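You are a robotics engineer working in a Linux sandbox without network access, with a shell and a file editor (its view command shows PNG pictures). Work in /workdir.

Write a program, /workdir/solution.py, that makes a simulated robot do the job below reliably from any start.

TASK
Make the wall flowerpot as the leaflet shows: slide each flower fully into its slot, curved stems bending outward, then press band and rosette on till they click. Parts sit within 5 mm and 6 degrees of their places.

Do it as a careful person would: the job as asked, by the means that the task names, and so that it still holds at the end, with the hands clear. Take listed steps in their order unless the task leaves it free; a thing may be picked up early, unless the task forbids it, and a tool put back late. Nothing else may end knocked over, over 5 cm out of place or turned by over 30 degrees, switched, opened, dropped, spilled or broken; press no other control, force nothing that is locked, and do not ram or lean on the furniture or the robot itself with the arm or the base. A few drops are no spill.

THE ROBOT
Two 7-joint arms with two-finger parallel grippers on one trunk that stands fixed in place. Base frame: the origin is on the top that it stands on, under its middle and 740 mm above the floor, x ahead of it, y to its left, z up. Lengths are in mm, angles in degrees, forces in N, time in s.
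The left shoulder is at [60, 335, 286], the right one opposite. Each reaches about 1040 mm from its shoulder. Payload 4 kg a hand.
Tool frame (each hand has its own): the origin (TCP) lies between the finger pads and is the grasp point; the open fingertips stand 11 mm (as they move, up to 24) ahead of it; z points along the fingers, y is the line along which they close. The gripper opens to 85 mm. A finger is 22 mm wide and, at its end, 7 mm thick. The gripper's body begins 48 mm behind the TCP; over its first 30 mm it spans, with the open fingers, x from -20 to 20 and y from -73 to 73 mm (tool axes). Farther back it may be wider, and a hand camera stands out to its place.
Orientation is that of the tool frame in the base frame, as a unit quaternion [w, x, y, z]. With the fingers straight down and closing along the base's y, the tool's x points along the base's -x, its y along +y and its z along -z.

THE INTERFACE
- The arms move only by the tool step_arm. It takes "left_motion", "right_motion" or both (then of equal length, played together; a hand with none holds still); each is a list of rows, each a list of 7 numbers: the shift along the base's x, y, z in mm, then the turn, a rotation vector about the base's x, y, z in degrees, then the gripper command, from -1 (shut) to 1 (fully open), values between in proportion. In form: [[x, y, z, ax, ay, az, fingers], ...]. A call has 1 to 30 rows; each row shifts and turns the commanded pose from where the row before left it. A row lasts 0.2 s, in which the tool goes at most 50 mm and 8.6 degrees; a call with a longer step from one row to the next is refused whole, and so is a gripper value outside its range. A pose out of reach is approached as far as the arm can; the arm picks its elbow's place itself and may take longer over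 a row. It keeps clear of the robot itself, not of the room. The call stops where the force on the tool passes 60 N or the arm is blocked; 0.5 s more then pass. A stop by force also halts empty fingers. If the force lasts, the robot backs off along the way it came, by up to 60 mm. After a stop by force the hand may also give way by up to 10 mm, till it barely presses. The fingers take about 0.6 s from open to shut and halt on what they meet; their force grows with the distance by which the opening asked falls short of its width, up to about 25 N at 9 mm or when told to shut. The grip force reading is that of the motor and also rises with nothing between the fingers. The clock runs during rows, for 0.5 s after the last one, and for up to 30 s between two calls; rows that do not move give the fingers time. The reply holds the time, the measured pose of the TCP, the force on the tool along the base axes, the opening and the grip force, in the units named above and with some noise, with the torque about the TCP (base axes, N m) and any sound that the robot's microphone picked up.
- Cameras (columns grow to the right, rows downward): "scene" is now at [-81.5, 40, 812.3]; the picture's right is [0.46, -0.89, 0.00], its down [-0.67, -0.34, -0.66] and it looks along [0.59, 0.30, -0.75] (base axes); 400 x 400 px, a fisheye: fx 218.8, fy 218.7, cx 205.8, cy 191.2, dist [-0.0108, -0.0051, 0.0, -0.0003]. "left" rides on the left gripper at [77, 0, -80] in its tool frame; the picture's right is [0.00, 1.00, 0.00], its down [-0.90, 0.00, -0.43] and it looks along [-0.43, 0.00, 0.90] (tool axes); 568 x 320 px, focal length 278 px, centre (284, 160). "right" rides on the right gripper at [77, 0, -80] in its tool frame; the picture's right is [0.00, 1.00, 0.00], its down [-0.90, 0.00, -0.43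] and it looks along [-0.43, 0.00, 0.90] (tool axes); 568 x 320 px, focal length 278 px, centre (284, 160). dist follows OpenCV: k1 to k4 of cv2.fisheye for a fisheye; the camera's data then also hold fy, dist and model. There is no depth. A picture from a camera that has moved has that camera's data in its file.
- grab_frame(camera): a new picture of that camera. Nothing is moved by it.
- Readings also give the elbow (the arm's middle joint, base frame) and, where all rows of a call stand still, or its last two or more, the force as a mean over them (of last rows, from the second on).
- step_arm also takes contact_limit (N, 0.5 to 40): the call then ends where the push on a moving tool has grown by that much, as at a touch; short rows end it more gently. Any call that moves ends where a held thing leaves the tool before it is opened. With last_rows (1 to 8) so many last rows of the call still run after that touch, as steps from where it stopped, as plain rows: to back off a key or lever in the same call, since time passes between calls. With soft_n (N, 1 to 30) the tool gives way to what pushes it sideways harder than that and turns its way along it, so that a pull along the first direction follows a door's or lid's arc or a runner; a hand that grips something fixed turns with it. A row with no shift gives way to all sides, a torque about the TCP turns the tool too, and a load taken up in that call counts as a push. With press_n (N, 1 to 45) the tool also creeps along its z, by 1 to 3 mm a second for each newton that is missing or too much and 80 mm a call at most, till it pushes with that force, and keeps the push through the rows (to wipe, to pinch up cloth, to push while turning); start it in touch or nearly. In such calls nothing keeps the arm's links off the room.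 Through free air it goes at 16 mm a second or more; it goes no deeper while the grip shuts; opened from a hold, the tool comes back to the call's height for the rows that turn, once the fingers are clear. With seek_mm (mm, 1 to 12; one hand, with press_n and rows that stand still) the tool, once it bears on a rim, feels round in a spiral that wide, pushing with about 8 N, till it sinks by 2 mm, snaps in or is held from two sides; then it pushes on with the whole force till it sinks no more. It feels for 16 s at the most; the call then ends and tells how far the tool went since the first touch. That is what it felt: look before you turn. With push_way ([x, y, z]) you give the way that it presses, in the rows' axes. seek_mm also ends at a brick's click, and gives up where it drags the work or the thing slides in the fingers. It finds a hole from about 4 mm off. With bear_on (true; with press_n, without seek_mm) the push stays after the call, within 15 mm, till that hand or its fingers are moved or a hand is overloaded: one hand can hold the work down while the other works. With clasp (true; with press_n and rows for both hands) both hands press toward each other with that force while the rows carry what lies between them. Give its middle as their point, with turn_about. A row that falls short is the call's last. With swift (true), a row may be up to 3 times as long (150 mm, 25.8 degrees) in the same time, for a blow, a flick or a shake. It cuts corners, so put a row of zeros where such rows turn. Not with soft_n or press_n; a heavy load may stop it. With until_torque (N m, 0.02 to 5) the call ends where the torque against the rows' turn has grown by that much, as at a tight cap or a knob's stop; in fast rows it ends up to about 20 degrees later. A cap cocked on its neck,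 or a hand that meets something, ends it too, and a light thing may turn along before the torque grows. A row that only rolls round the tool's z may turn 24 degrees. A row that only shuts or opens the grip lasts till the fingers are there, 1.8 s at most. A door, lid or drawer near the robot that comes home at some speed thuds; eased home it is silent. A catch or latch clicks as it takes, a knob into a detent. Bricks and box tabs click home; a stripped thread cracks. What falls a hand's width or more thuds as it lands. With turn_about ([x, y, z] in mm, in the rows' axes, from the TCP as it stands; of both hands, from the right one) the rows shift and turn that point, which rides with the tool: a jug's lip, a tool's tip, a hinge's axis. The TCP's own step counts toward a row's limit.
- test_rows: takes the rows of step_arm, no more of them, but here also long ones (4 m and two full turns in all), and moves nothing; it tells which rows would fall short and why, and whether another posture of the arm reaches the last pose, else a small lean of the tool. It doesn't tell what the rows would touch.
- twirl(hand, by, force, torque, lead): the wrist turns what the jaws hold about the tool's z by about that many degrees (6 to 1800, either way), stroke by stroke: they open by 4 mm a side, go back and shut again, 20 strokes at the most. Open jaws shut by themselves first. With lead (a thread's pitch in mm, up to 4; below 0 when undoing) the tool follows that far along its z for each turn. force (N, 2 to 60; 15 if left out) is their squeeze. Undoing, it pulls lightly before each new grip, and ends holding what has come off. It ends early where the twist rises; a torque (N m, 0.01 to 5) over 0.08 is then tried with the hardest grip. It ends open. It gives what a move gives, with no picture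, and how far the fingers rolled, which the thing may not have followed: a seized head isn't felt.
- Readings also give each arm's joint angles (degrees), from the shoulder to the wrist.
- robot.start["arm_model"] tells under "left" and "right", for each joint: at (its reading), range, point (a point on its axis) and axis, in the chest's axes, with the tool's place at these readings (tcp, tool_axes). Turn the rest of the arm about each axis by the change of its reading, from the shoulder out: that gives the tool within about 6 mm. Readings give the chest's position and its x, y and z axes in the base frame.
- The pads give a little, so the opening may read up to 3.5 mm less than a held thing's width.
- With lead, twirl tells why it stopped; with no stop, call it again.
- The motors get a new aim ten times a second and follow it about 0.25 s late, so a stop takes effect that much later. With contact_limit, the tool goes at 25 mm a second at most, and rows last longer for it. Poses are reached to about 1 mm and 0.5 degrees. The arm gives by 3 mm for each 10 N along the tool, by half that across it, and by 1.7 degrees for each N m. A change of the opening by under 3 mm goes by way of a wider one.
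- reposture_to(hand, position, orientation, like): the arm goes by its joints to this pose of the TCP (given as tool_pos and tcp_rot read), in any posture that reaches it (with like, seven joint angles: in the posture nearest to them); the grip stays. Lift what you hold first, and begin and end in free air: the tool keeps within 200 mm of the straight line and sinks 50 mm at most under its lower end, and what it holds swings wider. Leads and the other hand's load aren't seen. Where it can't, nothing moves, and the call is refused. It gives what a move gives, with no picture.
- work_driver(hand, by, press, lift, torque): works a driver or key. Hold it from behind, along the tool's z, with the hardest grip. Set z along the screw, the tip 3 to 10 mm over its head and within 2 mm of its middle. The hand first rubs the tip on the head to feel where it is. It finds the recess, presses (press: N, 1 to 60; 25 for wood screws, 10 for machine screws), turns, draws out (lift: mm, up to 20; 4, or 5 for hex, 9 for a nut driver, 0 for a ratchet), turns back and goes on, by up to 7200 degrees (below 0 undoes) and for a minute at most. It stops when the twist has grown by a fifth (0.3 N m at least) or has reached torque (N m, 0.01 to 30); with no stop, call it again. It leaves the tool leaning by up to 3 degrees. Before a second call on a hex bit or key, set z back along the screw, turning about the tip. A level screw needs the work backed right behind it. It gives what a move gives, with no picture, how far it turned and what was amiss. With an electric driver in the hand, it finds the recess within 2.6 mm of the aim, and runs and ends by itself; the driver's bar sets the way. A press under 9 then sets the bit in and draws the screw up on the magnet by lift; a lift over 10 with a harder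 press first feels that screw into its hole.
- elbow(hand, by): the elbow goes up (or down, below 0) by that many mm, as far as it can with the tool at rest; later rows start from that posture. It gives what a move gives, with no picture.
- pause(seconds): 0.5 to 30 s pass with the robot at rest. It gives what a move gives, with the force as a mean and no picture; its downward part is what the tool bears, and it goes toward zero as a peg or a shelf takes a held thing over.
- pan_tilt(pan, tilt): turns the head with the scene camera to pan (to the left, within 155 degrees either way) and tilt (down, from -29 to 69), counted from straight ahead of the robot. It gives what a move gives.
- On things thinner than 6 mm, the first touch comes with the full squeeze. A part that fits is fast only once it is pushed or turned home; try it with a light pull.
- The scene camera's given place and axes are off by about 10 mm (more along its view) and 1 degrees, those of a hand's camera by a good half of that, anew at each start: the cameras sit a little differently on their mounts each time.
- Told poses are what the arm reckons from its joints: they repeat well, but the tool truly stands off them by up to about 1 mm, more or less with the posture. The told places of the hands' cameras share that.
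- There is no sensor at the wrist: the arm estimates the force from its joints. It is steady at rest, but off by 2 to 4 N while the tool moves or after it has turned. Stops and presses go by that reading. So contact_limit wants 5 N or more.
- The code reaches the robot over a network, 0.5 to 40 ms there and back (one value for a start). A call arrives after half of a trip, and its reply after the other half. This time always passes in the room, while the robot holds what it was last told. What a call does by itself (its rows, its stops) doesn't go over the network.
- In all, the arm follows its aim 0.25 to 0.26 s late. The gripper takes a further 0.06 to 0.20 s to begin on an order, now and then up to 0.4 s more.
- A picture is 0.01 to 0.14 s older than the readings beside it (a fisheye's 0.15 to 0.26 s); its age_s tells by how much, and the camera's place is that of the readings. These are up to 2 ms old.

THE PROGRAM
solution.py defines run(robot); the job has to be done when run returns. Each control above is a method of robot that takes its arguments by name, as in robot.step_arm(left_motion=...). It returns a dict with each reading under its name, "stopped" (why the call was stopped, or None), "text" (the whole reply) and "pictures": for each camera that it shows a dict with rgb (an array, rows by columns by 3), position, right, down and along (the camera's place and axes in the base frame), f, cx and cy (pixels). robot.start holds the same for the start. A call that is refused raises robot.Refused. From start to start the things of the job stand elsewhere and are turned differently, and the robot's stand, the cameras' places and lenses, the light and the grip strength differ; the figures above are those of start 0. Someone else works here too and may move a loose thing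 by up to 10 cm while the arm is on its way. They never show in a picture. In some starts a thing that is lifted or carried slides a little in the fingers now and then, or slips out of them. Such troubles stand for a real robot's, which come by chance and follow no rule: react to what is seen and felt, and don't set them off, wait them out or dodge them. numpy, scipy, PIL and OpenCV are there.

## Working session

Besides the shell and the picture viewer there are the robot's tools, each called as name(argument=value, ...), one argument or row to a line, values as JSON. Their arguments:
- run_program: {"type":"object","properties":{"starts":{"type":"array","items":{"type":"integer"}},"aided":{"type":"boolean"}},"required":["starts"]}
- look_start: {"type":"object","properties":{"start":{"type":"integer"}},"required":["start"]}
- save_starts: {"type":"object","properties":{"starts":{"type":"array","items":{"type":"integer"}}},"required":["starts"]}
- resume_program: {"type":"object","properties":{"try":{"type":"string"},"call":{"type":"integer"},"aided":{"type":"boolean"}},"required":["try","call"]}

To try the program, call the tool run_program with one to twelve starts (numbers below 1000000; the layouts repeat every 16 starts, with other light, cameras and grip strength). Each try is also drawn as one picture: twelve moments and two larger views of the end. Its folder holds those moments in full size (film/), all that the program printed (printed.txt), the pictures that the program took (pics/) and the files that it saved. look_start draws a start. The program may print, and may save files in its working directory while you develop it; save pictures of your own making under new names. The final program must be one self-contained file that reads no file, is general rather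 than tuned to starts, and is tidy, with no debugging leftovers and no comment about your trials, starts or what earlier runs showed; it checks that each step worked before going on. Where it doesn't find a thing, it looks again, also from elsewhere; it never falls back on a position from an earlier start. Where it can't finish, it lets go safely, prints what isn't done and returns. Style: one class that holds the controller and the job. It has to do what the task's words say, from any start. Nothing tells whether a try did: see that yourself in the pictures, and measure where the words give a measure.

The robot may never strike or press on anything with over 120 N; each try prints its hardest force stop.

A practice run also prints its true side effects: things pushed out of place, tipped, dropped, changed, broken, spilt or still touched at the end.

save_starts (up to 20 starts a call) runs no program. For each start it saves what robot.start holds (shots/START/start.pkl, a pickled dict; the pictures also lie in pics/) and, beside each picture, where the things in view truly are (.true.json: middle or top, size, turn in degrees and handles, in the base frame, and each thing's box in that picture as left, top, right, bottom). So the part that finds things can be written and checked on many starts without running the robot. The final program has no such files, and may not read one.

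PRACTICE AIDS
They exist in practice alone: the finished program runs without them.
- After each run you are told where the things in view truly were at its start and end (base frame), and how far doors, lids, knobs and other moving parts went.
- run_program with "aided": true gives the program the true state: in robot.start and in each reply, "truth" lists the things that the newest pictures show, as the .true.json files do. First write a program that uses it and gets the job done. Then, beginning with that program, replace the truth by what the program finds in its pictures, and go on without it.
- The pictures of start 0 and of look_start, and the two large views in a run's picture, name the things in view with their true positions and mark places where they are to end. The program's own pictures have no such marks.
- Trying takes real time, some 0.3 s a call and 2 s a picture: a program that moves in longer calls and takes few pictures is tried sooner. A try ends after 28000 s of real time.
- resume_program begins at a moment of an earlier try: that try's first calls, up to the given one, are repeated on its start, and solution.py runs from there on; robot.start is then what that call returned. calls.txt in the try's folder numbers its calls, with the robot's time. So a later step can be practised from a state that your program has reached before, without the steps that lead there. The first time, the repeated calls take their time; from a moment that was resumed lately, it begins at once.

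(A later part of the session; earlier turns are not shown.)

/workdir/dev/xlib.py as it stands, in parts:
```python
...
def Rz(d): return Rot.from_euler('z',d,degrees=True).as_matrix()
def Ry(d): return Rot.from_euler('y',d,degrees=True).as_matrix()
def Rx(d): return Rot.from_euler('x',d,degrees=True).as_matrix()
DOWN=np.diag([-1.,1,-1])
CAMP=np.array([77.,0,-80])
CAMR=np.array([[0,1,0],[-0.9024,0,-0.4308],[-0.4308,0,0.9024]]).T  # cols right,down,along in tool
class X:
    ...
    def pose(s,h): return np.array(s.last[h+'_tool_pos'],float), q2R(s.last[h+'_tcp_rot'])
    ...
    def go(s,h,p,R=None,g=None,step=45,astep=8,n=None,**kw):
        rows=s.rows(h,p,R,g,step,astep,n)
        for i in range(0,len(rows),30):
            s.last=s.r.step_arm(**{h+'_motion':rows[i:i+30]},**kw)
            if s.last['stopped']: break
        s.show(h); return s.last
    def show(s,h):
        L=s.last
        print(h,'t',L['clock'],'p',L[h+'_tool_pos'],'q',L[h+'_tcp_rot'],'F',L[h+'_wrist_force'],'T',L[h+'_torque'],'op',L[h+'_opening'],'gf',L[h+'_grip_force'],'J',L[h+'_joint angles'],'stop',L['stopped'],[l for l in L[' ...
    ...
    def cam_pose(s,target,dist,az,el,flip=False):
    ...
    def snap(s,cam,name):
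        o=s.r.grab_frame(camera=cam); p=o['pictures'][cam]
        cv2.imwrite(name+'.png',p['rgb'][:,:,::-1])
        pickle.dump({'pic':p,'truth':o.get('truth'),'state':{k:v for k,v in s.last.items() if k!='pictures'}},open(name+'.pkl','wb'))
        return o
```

View /tmp/a.png

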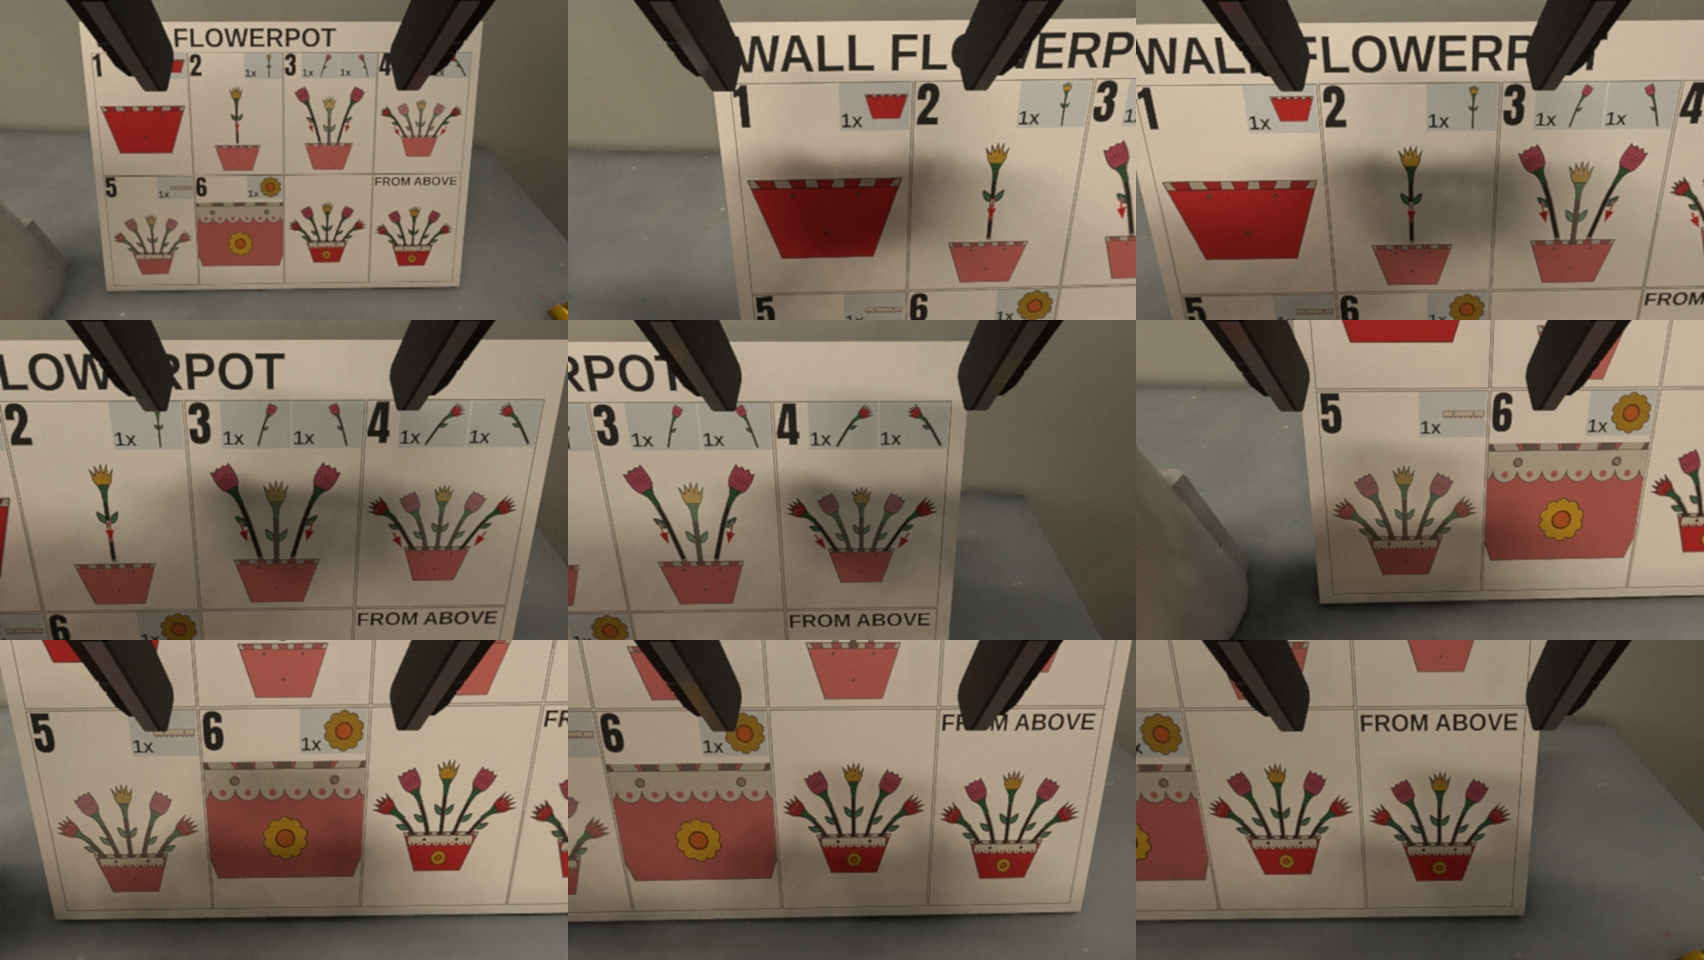

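```bash
cd /workdir && cat > dev/e2.py <<'EOF'
def run(robot):
    x=X(robot)
    T={}
    for t in robot.start['truth']: T.setdefault(t['name'],[]).append(t)
    pot=T['slotted flowerpot'][0]; c=np.array(pot['centre']); yaw=pot['yaw']
    x.go('right',[350,-420,330])
    def view(h,tgt,dist,az,el,name):
        p,R=x.cam_pose(tgt,dist,az,el)
        print(name,p)
        x.go(h,p,R); x.snap(h,name)
    view('left',c+[0,0,15],230,180,90,'top0')
    view('left',c+[0,40,15],170,180,88,'top1')
    view('left',c+[0,-40,15],170,180,88,'top2')
    view('left',c+[-50,0,0],170,171,55,'mouth0')
    view('left',c+[-50,0,0],170,171,40,'mouth1')
    view('left',c+[-50,0,15],170,171,32,'mouth2')
    x.go('left',[330,200,250],DOWN)
    ro=np.array(T['foam rosette'][0]['centre'])
    view('left',ro+[0,30,0],150,180,80,'ros0')
    x.go('left',[330,200,250],DOWN)
    k=0
    for t in T['aster stem']+T['tulip stem']:
        cc=np.array(t['centre'])
        if cc[1]<0: continue
        p,R=x.cam_pose(cc,230,90 if cc[1]>0 else 270,90)
        p,R=x.cam_pose(cc,230,270,90)
        x.go('left',p,R); x.snap('left',f'st{k}'); k+=1
    x.go('left',[330,500,250],DOWN)
    for t in T['aster stem']+T['tulip stem']+T['scalloped rim band']:
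        cc=np.array(t['centre'])
        if cc[1]>=0: continue
        p,R=x.cam_pose(cc,230 if 'stem' in t['name'] else 170,90,90)
        x.go('right',p,R); x.snap('right',f'st{k}'); k+=1
    view('right',cc,150,160,60,'band1')
    view('right',cc,150,160,40,'band2')
EOF
cat dev/xlib.py dev/e2.py > solution.py
```

```text
(no output)
```

run_program(
  starts=[2],
  aided=true,
)

```text
start 2: the program ran to its end; ended at 45 s after 34 calls; force stops 0; side effects: none; picture: runs/004_start2/film.png
truly, at the start (base frame, mm): slotted flowerpot middle [347.0, 164.0, 19.0], turned 81.0 degrees; aster stem middle [322.0, 332.0, 11.0], turned 85.0 degrees; tulip stem middle [301.0, -102.0, 11.0], turned 89.0 degrees; aster stem middle [201.0, 546.0, 11.0], turned 99.0 degrees; tulip stem middle [278.0, 445.0, 11.0], turned 85.0 degrees; aster stem middle [246.0, -9.0, 11.0], turned 98.0 degrees; scalloped rim band middle [287.0, -286.0, 6.0], turned 72.0 degrees; foam rosette middle [195.0, 150.0, 8.0], turned -37.0 degrees
truly, at the end (base frame, mm): slotted flowerpot middle [347.0, 164.0, 19.0], turned 81.0 degrees; aster stem middle [322.0, 332.0, 11.0], turned 85.0 degrees; tulip stem middle [301.0, -102.0, 11.0], turned 89.0 degrees; aster stem middle [201.0, 546.0, 11.0], turned 99.0 degrees; tulip stem middle [278.0, 445.0, 11.0], turned 85.0 degrees; aster stem middle [246.0, -9.0, 11.0], turned 98.0 degrees; scalloped rim band middle [287.0, -286.0, 6.0], turned 72.0 degrees; foam rosette middle [195.0, 150.0, 8.0], turned -37.0 degrees; folded blue t-shirt middle [306.0, -519.0, 10.0], turned 89.0 degrees; folded white t-shirt middle [301.0, -525.0, 30.0], turned 91.0 degrees
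0.115, 0.08, 0.99, -0.008] F [1.4, -2.0, 2.1] T [0.15, 0.33, 0.03] op 85.2 gf 0.0 J [30.9, 17.1, -16.5, 144.7, 57.8, 15.3, 87.3] stop None []
left t 16.0 p [329.2, 199.9, 250.5] q [0.002, -0.001, 1.0, 0.0] F [0.4, 0.4, 0.6] T [-0.12, -0.01, -0.02] op 85.2 gf 0.1 J [-27.1, 7.1, -57.3, 113.7, 6.8, 62.4, 146.7] stop None []
ros0 [221.73998518 180.          58.03538985]
left t 18.3 p [222.9, 179.7, 57.9] q [-0.136, -0.002, 0.991, 0.0] F [0.8, -0.5, -0.4] T [0.22, 0.08, -0.06] op 85.2 gf 0.2 J [0.4, 35.9, -42.0, 134.1, 25.3, 33.0, 117.6] stop None []
left t 19.9 p [329.6, 200.0, 249.6] q [0.003, 0.002, 1.0, 0.0] F [1.3, -1.0, 0.4] T [0.07, 0.08, -0.08] op 85.2 gf 0.0 J [-28.2, 7.6, -58.9, 113.8, 7.4, 62.2, 146.3] stop None []
left t 22.9 p [322.2, 367.0, 135.3] q [0.156, 0.691, -0.688, 0.157] F [1.1, -2.3, 2.2] T [0.95, 0.01, -0.33] op 85.2 gf 0.1 J [-57.8, 23.8, -31.5, 126.8, -14.7, 45.6, 128.6] stop None []
left t 24.8 p [201.3, 581.1, 136.1] q [0.157, 0.69, -0.69, 0.157] F [-2.8, -1.5, 2.6] T [0.86, -0.38, -0.18] op 85.2 gf 0.1 J [-84.6, 31.1, -20.6, 109.6, -0.3, 64.4, 154.8] stop None []
left t 26.7 p [277.4, 480.8, 135.3] q [0.157, 0.69, -0.69, 0.157] F [-1.1, 0.1, 0.8] T [0.63, -0.22, -0.23] op 85.2 gf 0.1 J [-72.2, 27.1, -25.9, 119.0, -6.9, 55.5, 141.7] stop None []
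left t 30.4 p [330.3, 498.4, 250.6] q [0.002, 0.004, 1.0, 0.0] F [0.5, -0.5, 2.3] T [0.01, 0.03, -0.04] op 85.2 gf 0.1 J [-94.8, 29.4, -89.0, 110.5, 31.1, 71.6, 175.6] stop None []
right t 33.7 p [246.7, -44.5, 134.8] q [-0.155, 0.688, 0.691, 0.157] F [0.2, 0.4, 0.6] T [-0.62, -0.19, 0.24] op 85.2 gf 0.2 J [75.8, 16.2, 45.0, 140.8, -72.1, 34.3, 121.0] stop None []
right t 34.8 p [300.8, -137.0, 136.4] q [-0.157, 0.692, 0.687, 0.157] F [-1.1, 1.4, 1.3] T [-0.7, -0.09, 0.26] op 85.2 gf 0.1 J [55.5, 18.4, 52.5, 139.7, -62.3, 46.7, 136.5] stop None []
right t 36.7 p [287.0, -321.7, 70.4] q [-0.159, 0.688, 0.69, 0.156] F [-0.6, 1.2, 0.4] T [-0.59, -0.09, 0.12] op 85.2 gf 0.1 J [-8.7, 29.5, 26.9, 141.1, -54.2, 43.1, 174.8] stop None []
band1 [ 294.5309368  -288.74103683   62.16350018]
right t 44.0 p [295.3, -289.1, 62.7] q [0.033, 0.19, 0.981, -0.001] F [0.5, 0.9, 0.7] T [-0.18, -0.07, 0.0] op 85.2 gf 0.1 J [-34.8, 41.1, -67.6, 144.9, 75.1, 41.5, 63.6] stop None []
band2 [ 276.02616472 -282.0058506    61.51746351]
right t 44.7 p [295.2, -289.1, 62.7] q [0.035, 0.19, 0.981, -0.001] F [-0.1, 1.4, 1.0] T [-0.18, -0.08, -0.04] op 85.2 gf 0.0 J [-34.7, 41.1, -67.5, 144.9, 75.2, 41.5, 63.5] stop None []
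```

```bash
cd /workdir/runs/004_start2; head -c 3000 printed.txt; cat > /workdir/dev/mont.py <<'EOF'
import sys
from PIL import Image
# usage: mont.py out cols scale files...
out,cols,sc=sys.argv[1],int(sys.argv[2]),float(sys.argv[3]); fs=sys.argv[4:]
ims=[Image.open(f).convert('RGB') for f in fs]
w=int(max(i.width for i in ims)*sc); h=int(max(i.height for i in ims)*sc)
W=Image.new('RGB',(w*cols,h*((len(ims)+cols-1)//cols)))
for k,i in enumerate(ims): W.paste(i.resize((int(i.width*sc),int(i.height*sc)),Image.LANCZOS),((k%cols)*w,(k//cols)*h))
W.save(out)
EOF
python3 /workdir/dev/mont.py /tmp/a.png 2 1.6 top0.png top1.png top2.png mouth0.png mouth1.png mouth2.png; python3 /workdir/dev/mont.py /tmp/b.png 2 1.6 st?.png ros0.png band1.png
```

```text
right t 4.0 p [349.6, -420.3, 329.5] q [0.0, -0.001, 1.0, 0.003] F [0.8, 1.6, 2.4] T [-0.2, 0.2, 0.03] op 85.2 gf 0.0 J [77.5, -19.3, 75.0, 104.4, 18.5, 81.1, 173.8] stop None []
top0 [382.02229899 164.         158.63189015]
left t 6.2 p [382.5, 164.8, 159.4] q [-0.221, 0.0, 0.975, -0.001] F [-0.4, -0.9, 0.9] T [0.2, -0.34, -0.27] op 85.2 gf 0.0 J [7.9, 36.1, -18.6, 93.2, 0.1, 75.5, 154.6] stop None []
top1 [379.74534391 204.          99.81477876]
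left t 7.9 p [379.8, 202.5, 99.5] q [-0.205, 0.0, 0.979, 0.0] F [-0.3, -0.5, -0.9] T [0.15, -0.21, -0.14] op 85.2 gf 0.0 J [5.4, 38.8, -15.8, 101.1, 2.2, 63.7, 158.8] stop None []
top2 [379.74534391 124.          99.81477876]
left t 9.6 p [379.4, 124.5, 99.5] q [-0.202, -0.001, 0.979, 0.0] F [-0.3, 1.4, 1.0] T [-0.06, -0.17, -0.12] op 85.2 gf 0.2 J [13.5, 41.4, -17.9, 95.8, 0.7, 64.8, 150.3] stop None []
mouth0 [288.72046404 165.31134967  92.03131039]
left t 11.2 p [288.9, 165.8, 92.7] q [0.083, 0.076, 0.994, -0.005] F [0.0, 0.9, -0.1] T [-0.24, -0.04, -0.04] op 85.2 gf 0.0 J [37.6, 16.7, -4.3, 141.2, 24.9, 15.7, 123.6] stop None []
mouth1 [270.33340205 168.22357419  87.3732157 ]
left t 12.8 p [284.4, 166.9, 90.8] q [0.115, 0.08, 0.99, -0.008] F [0.5, -1.1, 2.1] T [0.14, 0.06, -0.02] op 85.2 gf 0.0 J [40.3, 16.3, -4.8, 145.1, 49.4, 12.1, 96.5] stop None []
mouth2 [261.19436131 169.67105604  97.95027765]
left t 13.8 p [284.5, 166.5, 91.2] q [0.115, 0.08, 0.99, -0.008] F [1.4, -2.0, 2.1] T [0.15, 0.33, 0.03] op 85.2 gf 0.0 J [30.9, 17.1, -16.5, 144.7, 57.8, 15.3, 87.3] stop None []
left t 16.0 p [329.2, 199.9, 250.5] q [0.002, -0.001, 1.0, 0.0] F [0.4, 0.4, 0.6] T [-0.12, -0.01, -0.02] op 85.2 gf 0.1 J [-27.1, 7.1, -57.3, 113.7, 6.8, 62.4, 146.7] stop None []
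ros0 [221.73998518 180.          58.03538985]
left t 18.3 p [222.9, 179.7, 57.9] q [-0.136, -0.002, 0.991, 0.0] F [0.8, -0.5, -0.4] T [0.22, 0.08, -0.06] op 85.2 gf 0.2 J [0.4, 35.9, -42.0, 134.1, 25.3, 33.0, 117.6] stop None []
left t 19.9 p [329.6, 200.0, 249.6] q [0.003, 0.002, 1.0, 0.0] F [1.3, -1.0, 0.4] T [0.07, 0.08, -0.08] op 85.2 gf 0.0 J [-28.2, 7.6, -58.9, 113.8, 7.4, 62.2, 146.3] stop None []
left t 22.9 p [322.2, 367.0, 135.3] q [0.156, 0.691, -0.688, 0.157] F [1.1, -2.3, 2.2] T [0.95, 0.01, -0.33] op 85.2 gf 0.1 J [-57.8, 23.8, -31.5, 126.8, -14.7, 45.6, 128.6] stop None []
left t 24.8 p [201.3, 581.1, 136.1] q [0.157, 0.69, -0.69, 0.157] F [-2.8, -1.5, 2.6] T [0.86, -0.38, -0.18] op 85.2 gf 0.1 J [-84.6, 31.1, -20.6, 109.6, -0.3, 64.4, 154.8] stop None []
left t 26.7 p [277.4, 480.8, 135.3] q [0.157, 0.69, -0.69, 0.157] F [-1.1, 0.1, 0.8] T [0.63, -0.22, -0.23] op 85.2 gf 0.1 J [-72.2, 27.1, -25.9, 119.0, -6.9, 55.5, 141.7] stop None []
left t 30.4 p [330.3, 498.4, 250.6] q [0.002, 0.004, 1.0, 0.0] F [0.5, -0.5, 2.3] T [0.01, 0.03, -0.04] op 85.2 gf 0.1 J [-94.8, 29.4, -89.0, 110.5, 31.1, 71.6, 175.6] stop None []
right t 33.7 p [246.7, -44.5, 134.8] q [-0.155, 0.688, 0.691, 0.157] F [0.2, 0.4, 0.6] T [-0.62, -0.19, 0.24] op 85.2 gf 0.
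```

View /tmp/a.png

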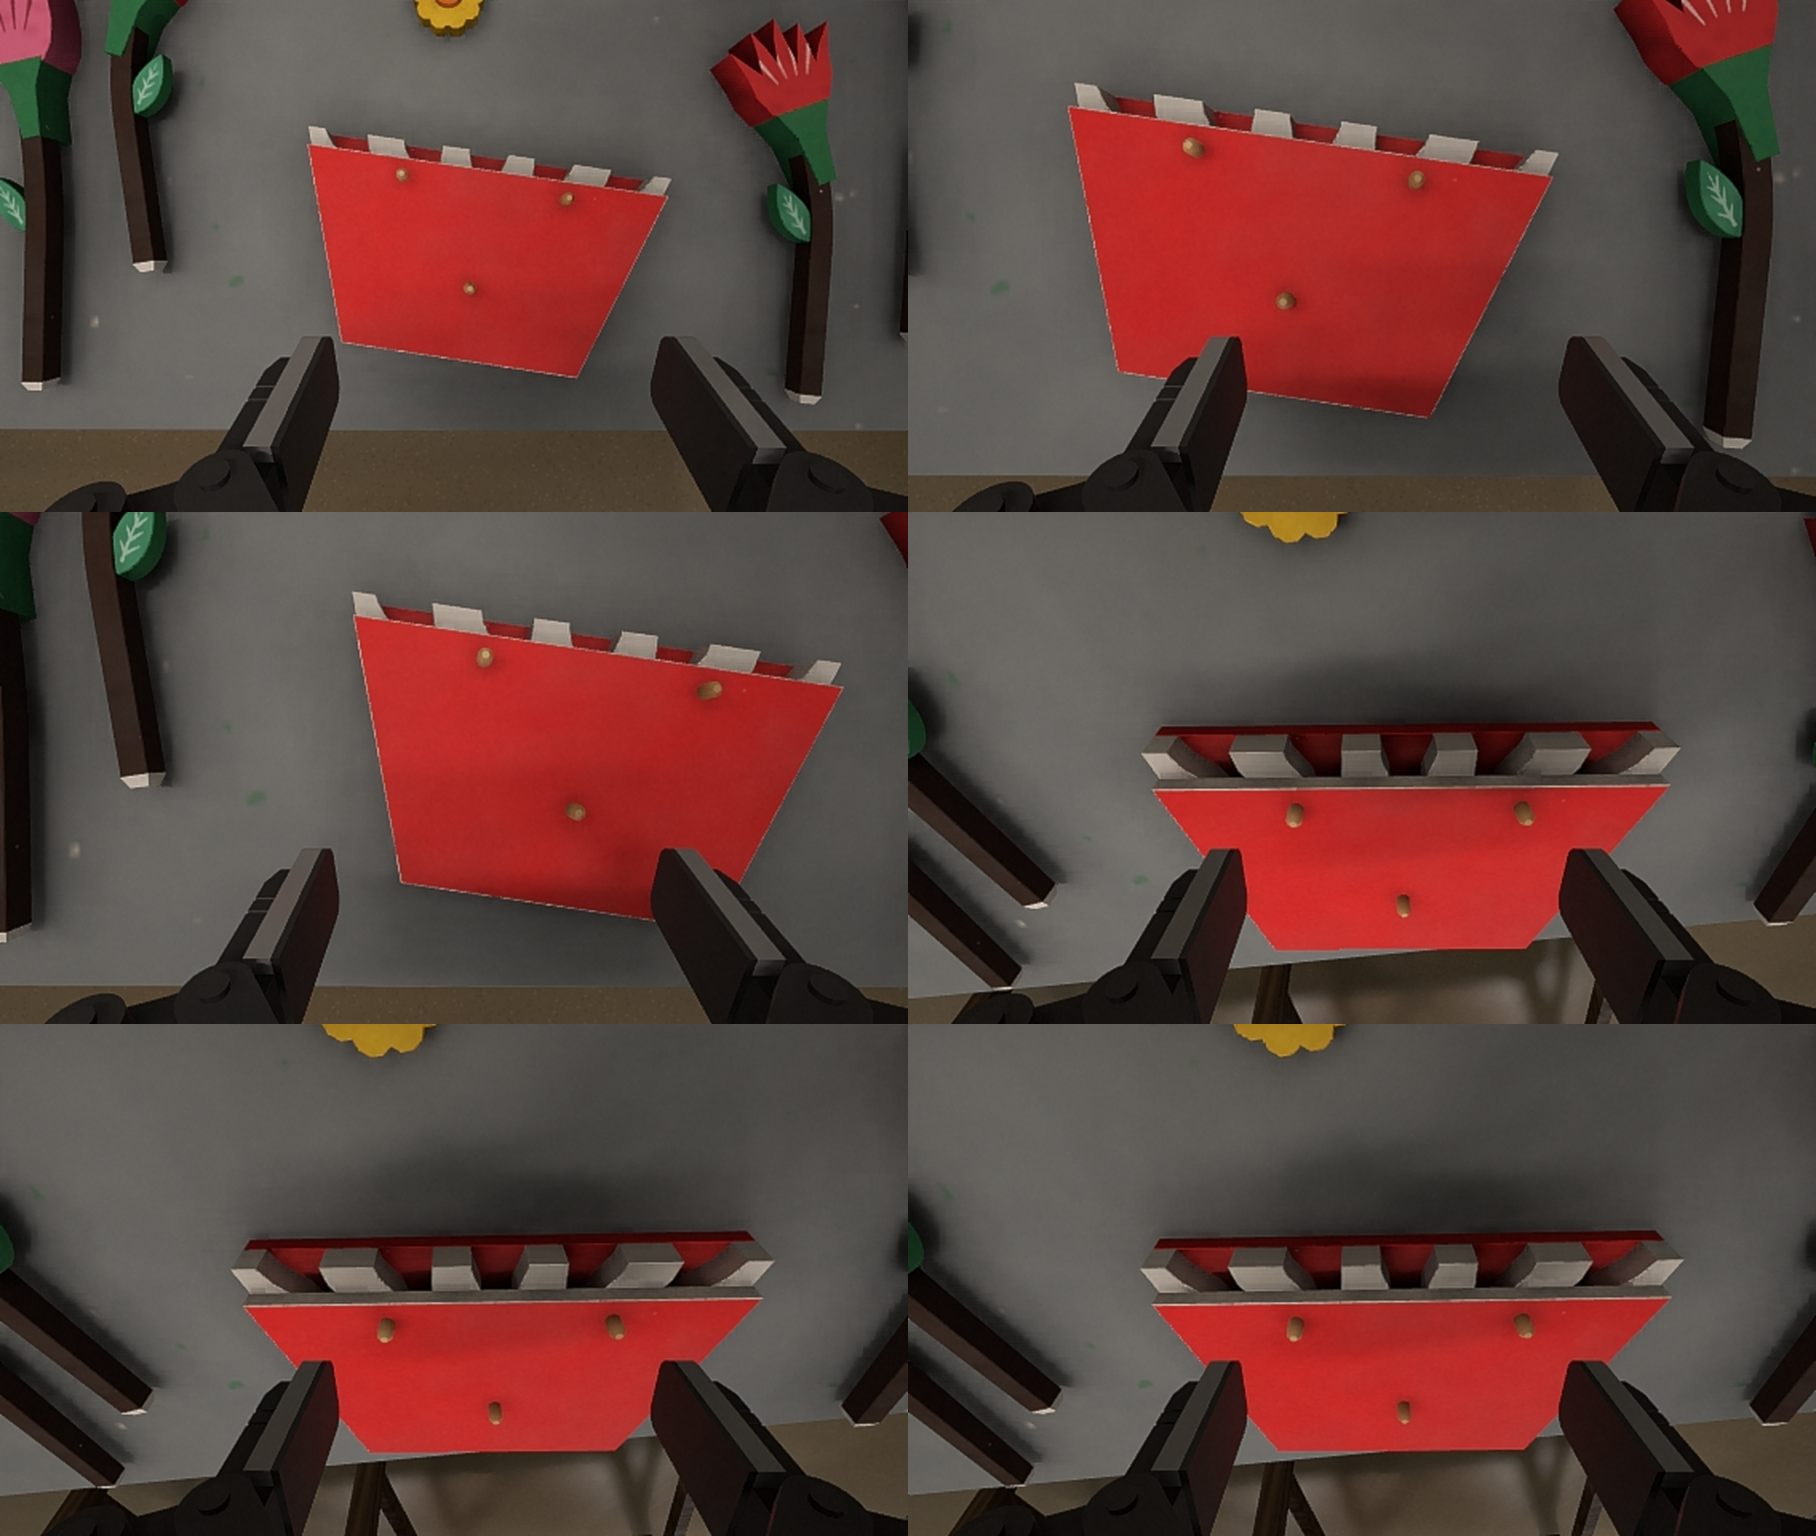

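View /tmp/b.png

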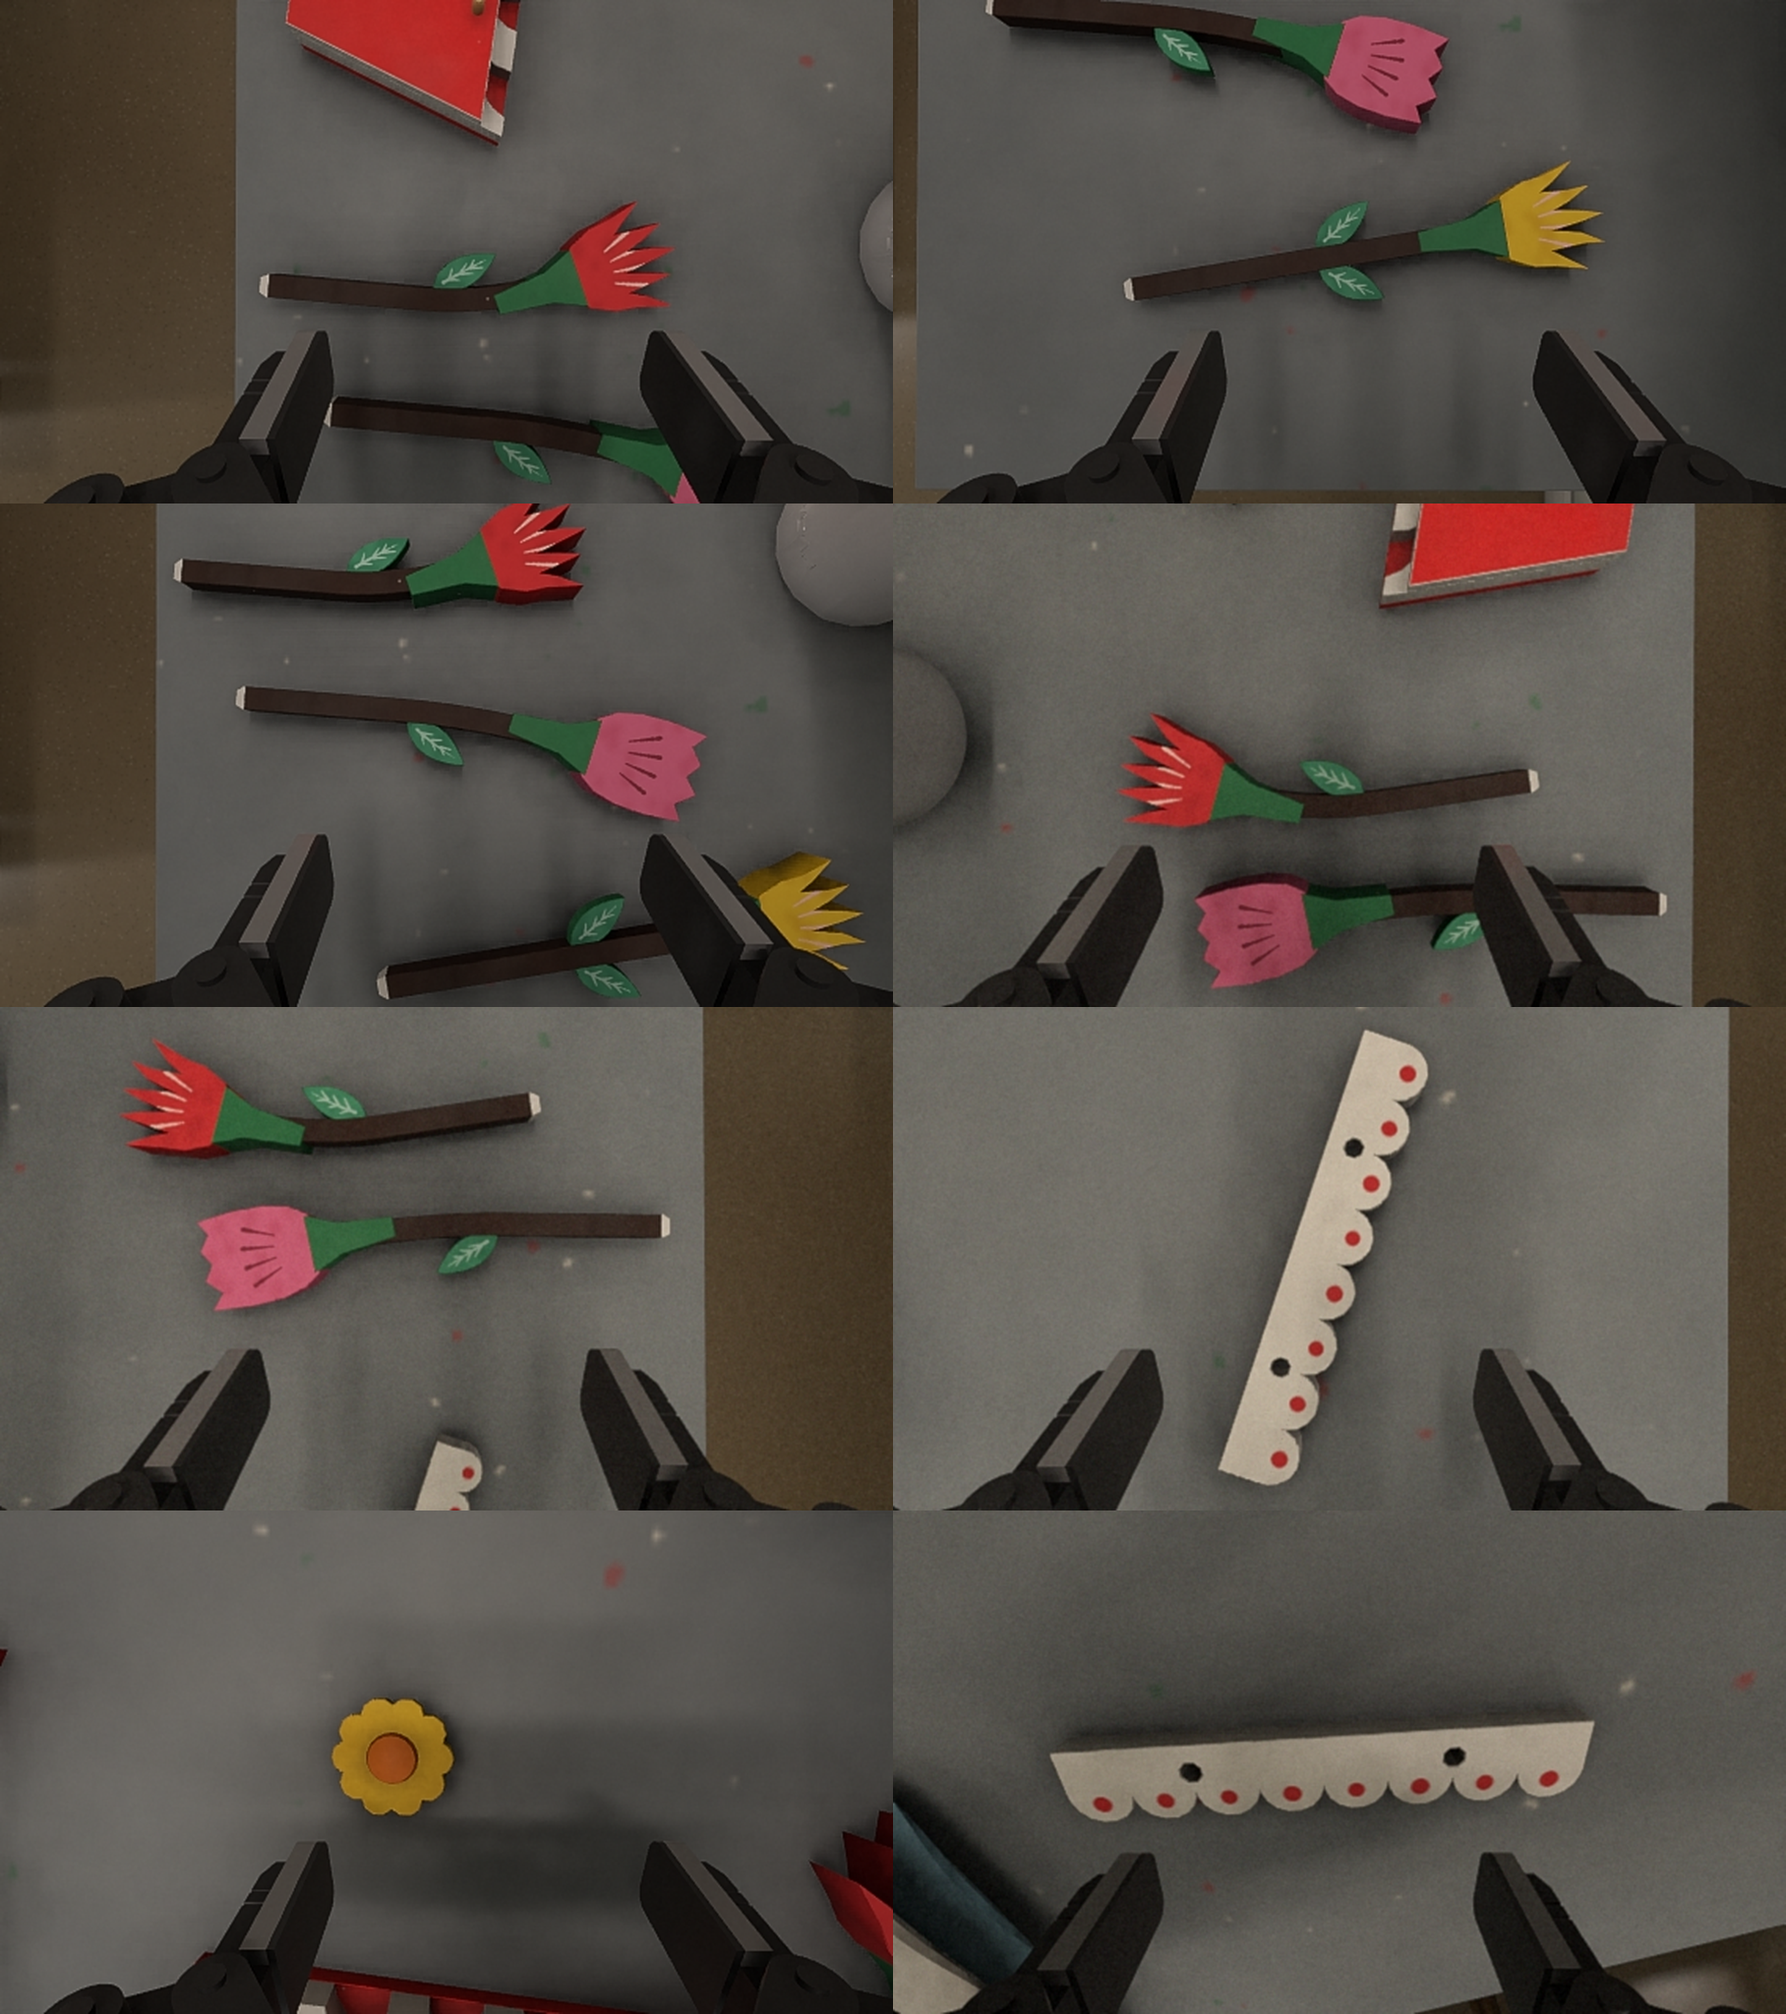

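```bash
cd /workdir && cat >> dev/xlib.py <<'EOF'

SH={'left':np.array([60.,335,286]),'right':np.array([60.,-335,286])}
def wrap(a): return (a+180)%360-180
def ori(yaw,pitch=0,roll=0): return Rz(yaw)@DOWN@Ry(pitch)@Rx(roll)
def split(R):
    z=R[:,2]; ax=np.cross([0,0,-1.],z); s=np.linalg.norm(ax)
    t=ax/s*math.degrees(math.atan2(s,-z[2])) if s>1e-9 else np.zeros(3)
    M=Rot.from_rotvec(-t,degrees=True).as_matrix()@R@DOWN
    return math.degrees(math.atan2(M[1,0],M[0,0])),t
def join(yaw,t): return Rot.from_rotvec(t,degrees=True).as_matrix()@Rz(yaw)@DOWN
def travel(s,h,p,R,g=None,step=45,astep=8,**kw):
    p0,R0=s.pose(h); p=np.array(p,float)
    y0,t0=split(R0); y1,t1=split(R)
    def polar(p,R):
        w=p-310*R[:,2]-SH[h]; return np.array([math.hypot(w[0],w[1]),math.degrees(math.atan2(w[1],w[0]))])
    a0=polar(p0,R0); a1=polar(p,R)
    j0=s.last[h+'_joint angles'][6]
    n0=wrap(a0[1]-180-y0); n0+=360*round((j0-n0)/360)
    n1=wrap(a1[1]-180-y1)
    if abs(n1-n0)>180 and abs(n1)>170: n1-=360*np.sign(n1)
    dy=(a1[1]-a0[1])-(n1-n0)
    def at(u):
        Ru=join(y0+dy*u,t0+(t1-t0)*u); r,az=a0+(a1-a0)*u
        w=SH[h][:2]+r*np.array([math.cos(math.radians(az)),math.sin(math.radians(az))])
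        return np.array([*(w+310*Ru[:2,2]),p0[2]+(p[2]-p0[2])*u]),Ru
    if g is not None: s.g[h]=g
    n=1
    while True:
        P=[at(i/n) for i in range(n+1)]
        rows=[[*map(float,b[0]-a[0]),*map(float,Rot.from_matrix(b[1]@a[1].T).as_rotvec(degrees=True)),s.g[h]] for a,b in zip(P,P[1:])]
        A=np.array(rows)
        if np.linalg.norm(A[:,:3],axis=1).max()<=step and np.linalg.norm(A[:,3:6],axis=1).max()<=astep and abs(dy)/n<20: break
        n+=1
    for i in range(0,len(rows),30):
        s.last=s.r.step_arm(**{h+'_motion':rows[i:i+30]},**kw)
        if s.last['stopped']: break
    print('  err',np.round(s.pose(h)[0]-p,1),np.round(Rot.from_matrix(s.pose(h)[1]@R.T).as_rotvec(degrees=True),2),'nom j7',round(n1),end=' ')
    s.show(h); return s.last
X.travel=travel
def aim(target,dist,R):
    C=R@CAMR; return np.array(target,float)-C[:,2]*dist-R@CAMP
EOF
cat > dev/e3.py <<'EOF'
def run(robot):
    x=X(robot)
    T={}
    for t in robot.start['truth']: T.setdefault(t['name'],[]).append(t)
    pot=T['slotted flowerpot'][0]; c=np.array(pot['centre']); yaw=pot['yaw']
    x.travel('right',[350,-420,330],ori(-30))
    h='left'
    for d in ([0,0,0],[0,0,0],[1,0,0],[1,0,0],[-1,0,0],[-1,0,0],[0,.5,0],[0,.5,0],[0,-.5,0],[0,-.5,0],[0,0,-.5],[0,0,-.5],[0,0,.5],[0,0,.5],[0,0,0],[30,0,0],[0,0,0],[-30,0,0],[0,0,0]):
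        x.last=robot.step_arm(left_motion=[[*d,0,0,0,1]]); print(d,end=' '); x.show(h)
    k=0
    for yaw,pitch,roll,dist in [(0,-25,0,220),(0,0,0,200),(30,-25,15,220),(60,-10,-15,250),(90,-25,0,200),(90,0,0,300),(135,-10,0,180),(180,-25,0,170),(180,0,0,170),(180,15,0,170),(180,-25,0,300),(225,-10,0,200),(270,-25,0,200),(270,0,0,250)]:
        R=ori(yaw,pitch,roll); p=aim(c+[0,0,7],dist,R)+R[:,0]*-10
        x.travel(h,p,R); x.snap(h,f'c{k:02d}'); k+=1
    # stems from straight above, two directions each
    k=0
    for t in T['aster stem']+T['tulip stem']+T['scalloped rim band']+T['foam rosette']:
        cc=np.array(t['centre'])
        for yaw,pitch,dist in ((t['yaw']+90,-25,190),(t['yaw']+180,-25,170),(t['yaw']+180,5,170),(t['yaw'],-25,170)):
            if 'band' in t['name']: yaw+=90; dist-=30
            if 'ros' in t['name']: dist-=40
            R=ori(yaw,pitch); p=aim(cc,dist if abs(wrap(yaw-t['yaw']-90))>1 or 'stem' not in t['name'] else 260,R)-R[:,0]*-10
            w=p-310*R[:,2]-SH[h]
            if not 260<np.linalg.norm(w)<720: print('skip',t['name'],yaw,pitch); continue
            if p[2]<100: x.go(h,x.pose(h)[0]+[0,0,40])
            x.travel(h,p,R); x.snap(h,f's{k:02d}'); print(k,t['name'],cc); k+=1
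EOF
python3 - <<'EOF'
import sys; sys.path.insert(0,'/workdir/dev')
from xlib import *
print((ori(0,-25)@CAMR).round(2), (ori(0,25)@CAMR).round(2))
EOF
```

```text
[[ 0.    0.64  0.77]
 [ 1.    0.    0.  ]
 [ 0.    0.77 -0.64]] [[ 0.    1.    0.01]
 [ 1.    0.    0.  ]
 [ 0.    0.01 -1.  ]]
```

```bash
cd /workdir && sed -i 's/R=ori(yaw,pitch,roll); p=aim/R=ori(yaw,-pitch,roll); p=aim/; s/R=ori(yaw,pitch); p=aim/R=ori(yaw,-pitch); p=aim/' dev/e3.py && cat dev/xlib.py dev/e3.py > solution.py
```

```text
(no output)
```

run_program(
  starts=[2],
  aided=true,
)

```text
start 2: the program ran to its end; ended at 120 s after 102 calls; force stops 0; side effects: wp pot is still touched; picture: runs/005_start2/film.png
truly, at the start (base frame, mm): slotted flowerpot middle [347.0, 164.0, 19.0], turned 81.0 degrees; aster stem middle [322.0, 332.0, 11.0], turned 85.0 degrees; tulip stem middle [301.0, -102.0, 11.0], turned 89.0 degrees; aster stem middle [201.0, 546.0, 11.0], turned 99.0 degrees; tulip stem middle [278.0, 445.0, 11.0], turned 85.0 degrees; aster stem middle [246.0, -9.0, 11.0], turned 98.0 degrees; scalloped rim band middle [287.0, -286.0, 6.0], turned 72.0 degrees; foam rosette middle [195.0, 150.0, 8.0], turned -37.0 degrees
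truly, at the end (base frame, mm): slotted flowerpot middle [282.0, 147.0, 19.0], turned 51.0 degrees; aster stem middle [322.0, 332.0, 11.0], turned 85.0 degrees; tulip stem middle [301.0, -102.0, 11.0], turned 89.0 degrees; tulip stem middle [278.0, 445.0, 11.0], turned 85.0 degrees; aster stem middle [246.0, -9.0, 11.0], turned 98.0 degrees; scalloped rim band middle [287.0, -286.0, 6.0], turned 72.0 degrees; foam rosette middle [189.0, 157.0, 8.0], turned -30.0 degrees; leaflet middle [-128.0, 282.0, 133.0], turned 91.0 degrees
tem 175.0 -25
skip tulip stem 265.0 -25
left t 96.1 p [305.3, -116.5, 152.0] q [-0.116, 0.704, 0.691, 0.114] F [-0.3, -1.3, 1.6] T [0.48, 0.02, -0.19] op 85.2 gf 0.1 J [70.5, 47.4, 9.9, 66.4, 1.3, 83.3, -151.9] stop None []
  err [  26.2 -574.1   68.5] [23.71 -0.92  3.86] nom j7 -51 left t 96.8 p [305.3, -116.5, 152.1] q [-0.116, 0.704, 0.691, 0.114] F [-0.5, -1.0, 1.7] T [0.44, 0.01, -0.22] op 85.2 gf 0.0 J [70.5, 47.4, 9.9, 66.4, 1.3, 83.3, -151.9] stop None []
13 tulip stem [278. 445.  11.]
left t 97.6 p [305.3, -116.5, 152.1] q [-0.116, 0.704, 0.691, 0.114] F [-0.2, -1.2, 1.7] T [0.46, 0.07, -0.17] op 85.2 gf 0.1 J [70.5, 47.4, 9.9, 66.4, 1.3, 83.3, -151.9] stop None []
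  err [  25.1 -586.8   71.9] [  -1.01   -9.6  -175.74] nom j7 144 left t 98.3 p [305.3, -116.5, 152.1] q [-0.116, 0.704, 0.691, 0.114] F [-0.3, -1.4, 1.9] T [0.46, 0.06, -0.16] op 85.2 gf 0.0 J [70.5, 47.4, 9.9, 66.4, 1.3, 83.3, -151.9] stop None []
14 tulip stem [278. 445.  11.]
skip scalloped rim band 252.0 -25
skip scalloped rim band 342.0 -25
left t 99.1 p [305.3, -116.5, 152.1] q [-0.116, 0.704, 0.691, 0.114] F [-0.4, -1.4, 1.2] T [0.48, 0.05, -0.17] op 85.2 gf 0.1 J [70.5, 47.4, 9.9, 66.4, 1.3, 83.3, -151.9] stop None []
  err [ 0.  -0.2 -2.1] [ 0.28 -0.27  0.05] nom j7 126 left t 107.7 p [289.5, -287.0, 50.6] q [0.045, 0.156, 0.987, -0.004] F [0.4, -1.4, 1.2] T [0.16, 0.14, 0.11] op 85.2 gf 0.1 J [54.2, 67.9, -48.6, 56.2, 52.2, 71.8, 101.4] stop None []
15 scalloped rim band [ 287. -286.    6.]
left t 108.4 p [290.2, -286.9, 90.7] q [0.044, 0.156, 0.987, -0.004] F [0.7, -2.3, 0.2] T [0.24, -0.05, 0.18] op 85.2 gf 0.0 J [54.0, 65.5, -50.9, 54.2, 51.6, 76.2, 102.6] stop None []
  err [-0.5 -0.2  0.1] [ 0.    0.08 -0.04] nom j7 -64 left t 113.6 p [262.1, -278.3, 45.3] q [0.034, 0.964, -0.153, 0.213] F [-1.3, -0.8, 1.0] T [0.77, -0.11, -0.2] op 85.2 gf 0.1 J [80.8, 53.7, -2.3, 78.0, 36.7, 42.9, -90.2] stop None []
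16 scalloped rim band [ 287. -286.    6.]
skip foam rosette 53.0 -25
skip foam rosette 143.0 -25
skip foam rosette 143.0 5
left t 114.3 p [261.7, -278.0, 84.6] q [0.033, 0.964, -0.154, 0.212] F [-1.0, -2.9, 0.4] T [1.03, -0.02, -0.12] op 85.2 gf 0.0 J [80.1, 50.3, -3.7, 76.9, 35.2, 47.1, -87.1] stop None []
  err [ 0.5 -0.3  5.7] [ 0.02 -0.39 -0.07] nom j7 170 left t 120.1 p [216.1, 134.2, 42.9] q [-0.202, 0.31, 0.926, 0.07] F [2.3, -1.4, 11.5] T [0.35, -0.42, -0.01] op 86.0 gf 1.4 J [4.8, 65.2, -69.9, 118.4, 49.7, 69.4, 112.8] stop None []
17 foam rosette [195. 150.   8.]
```

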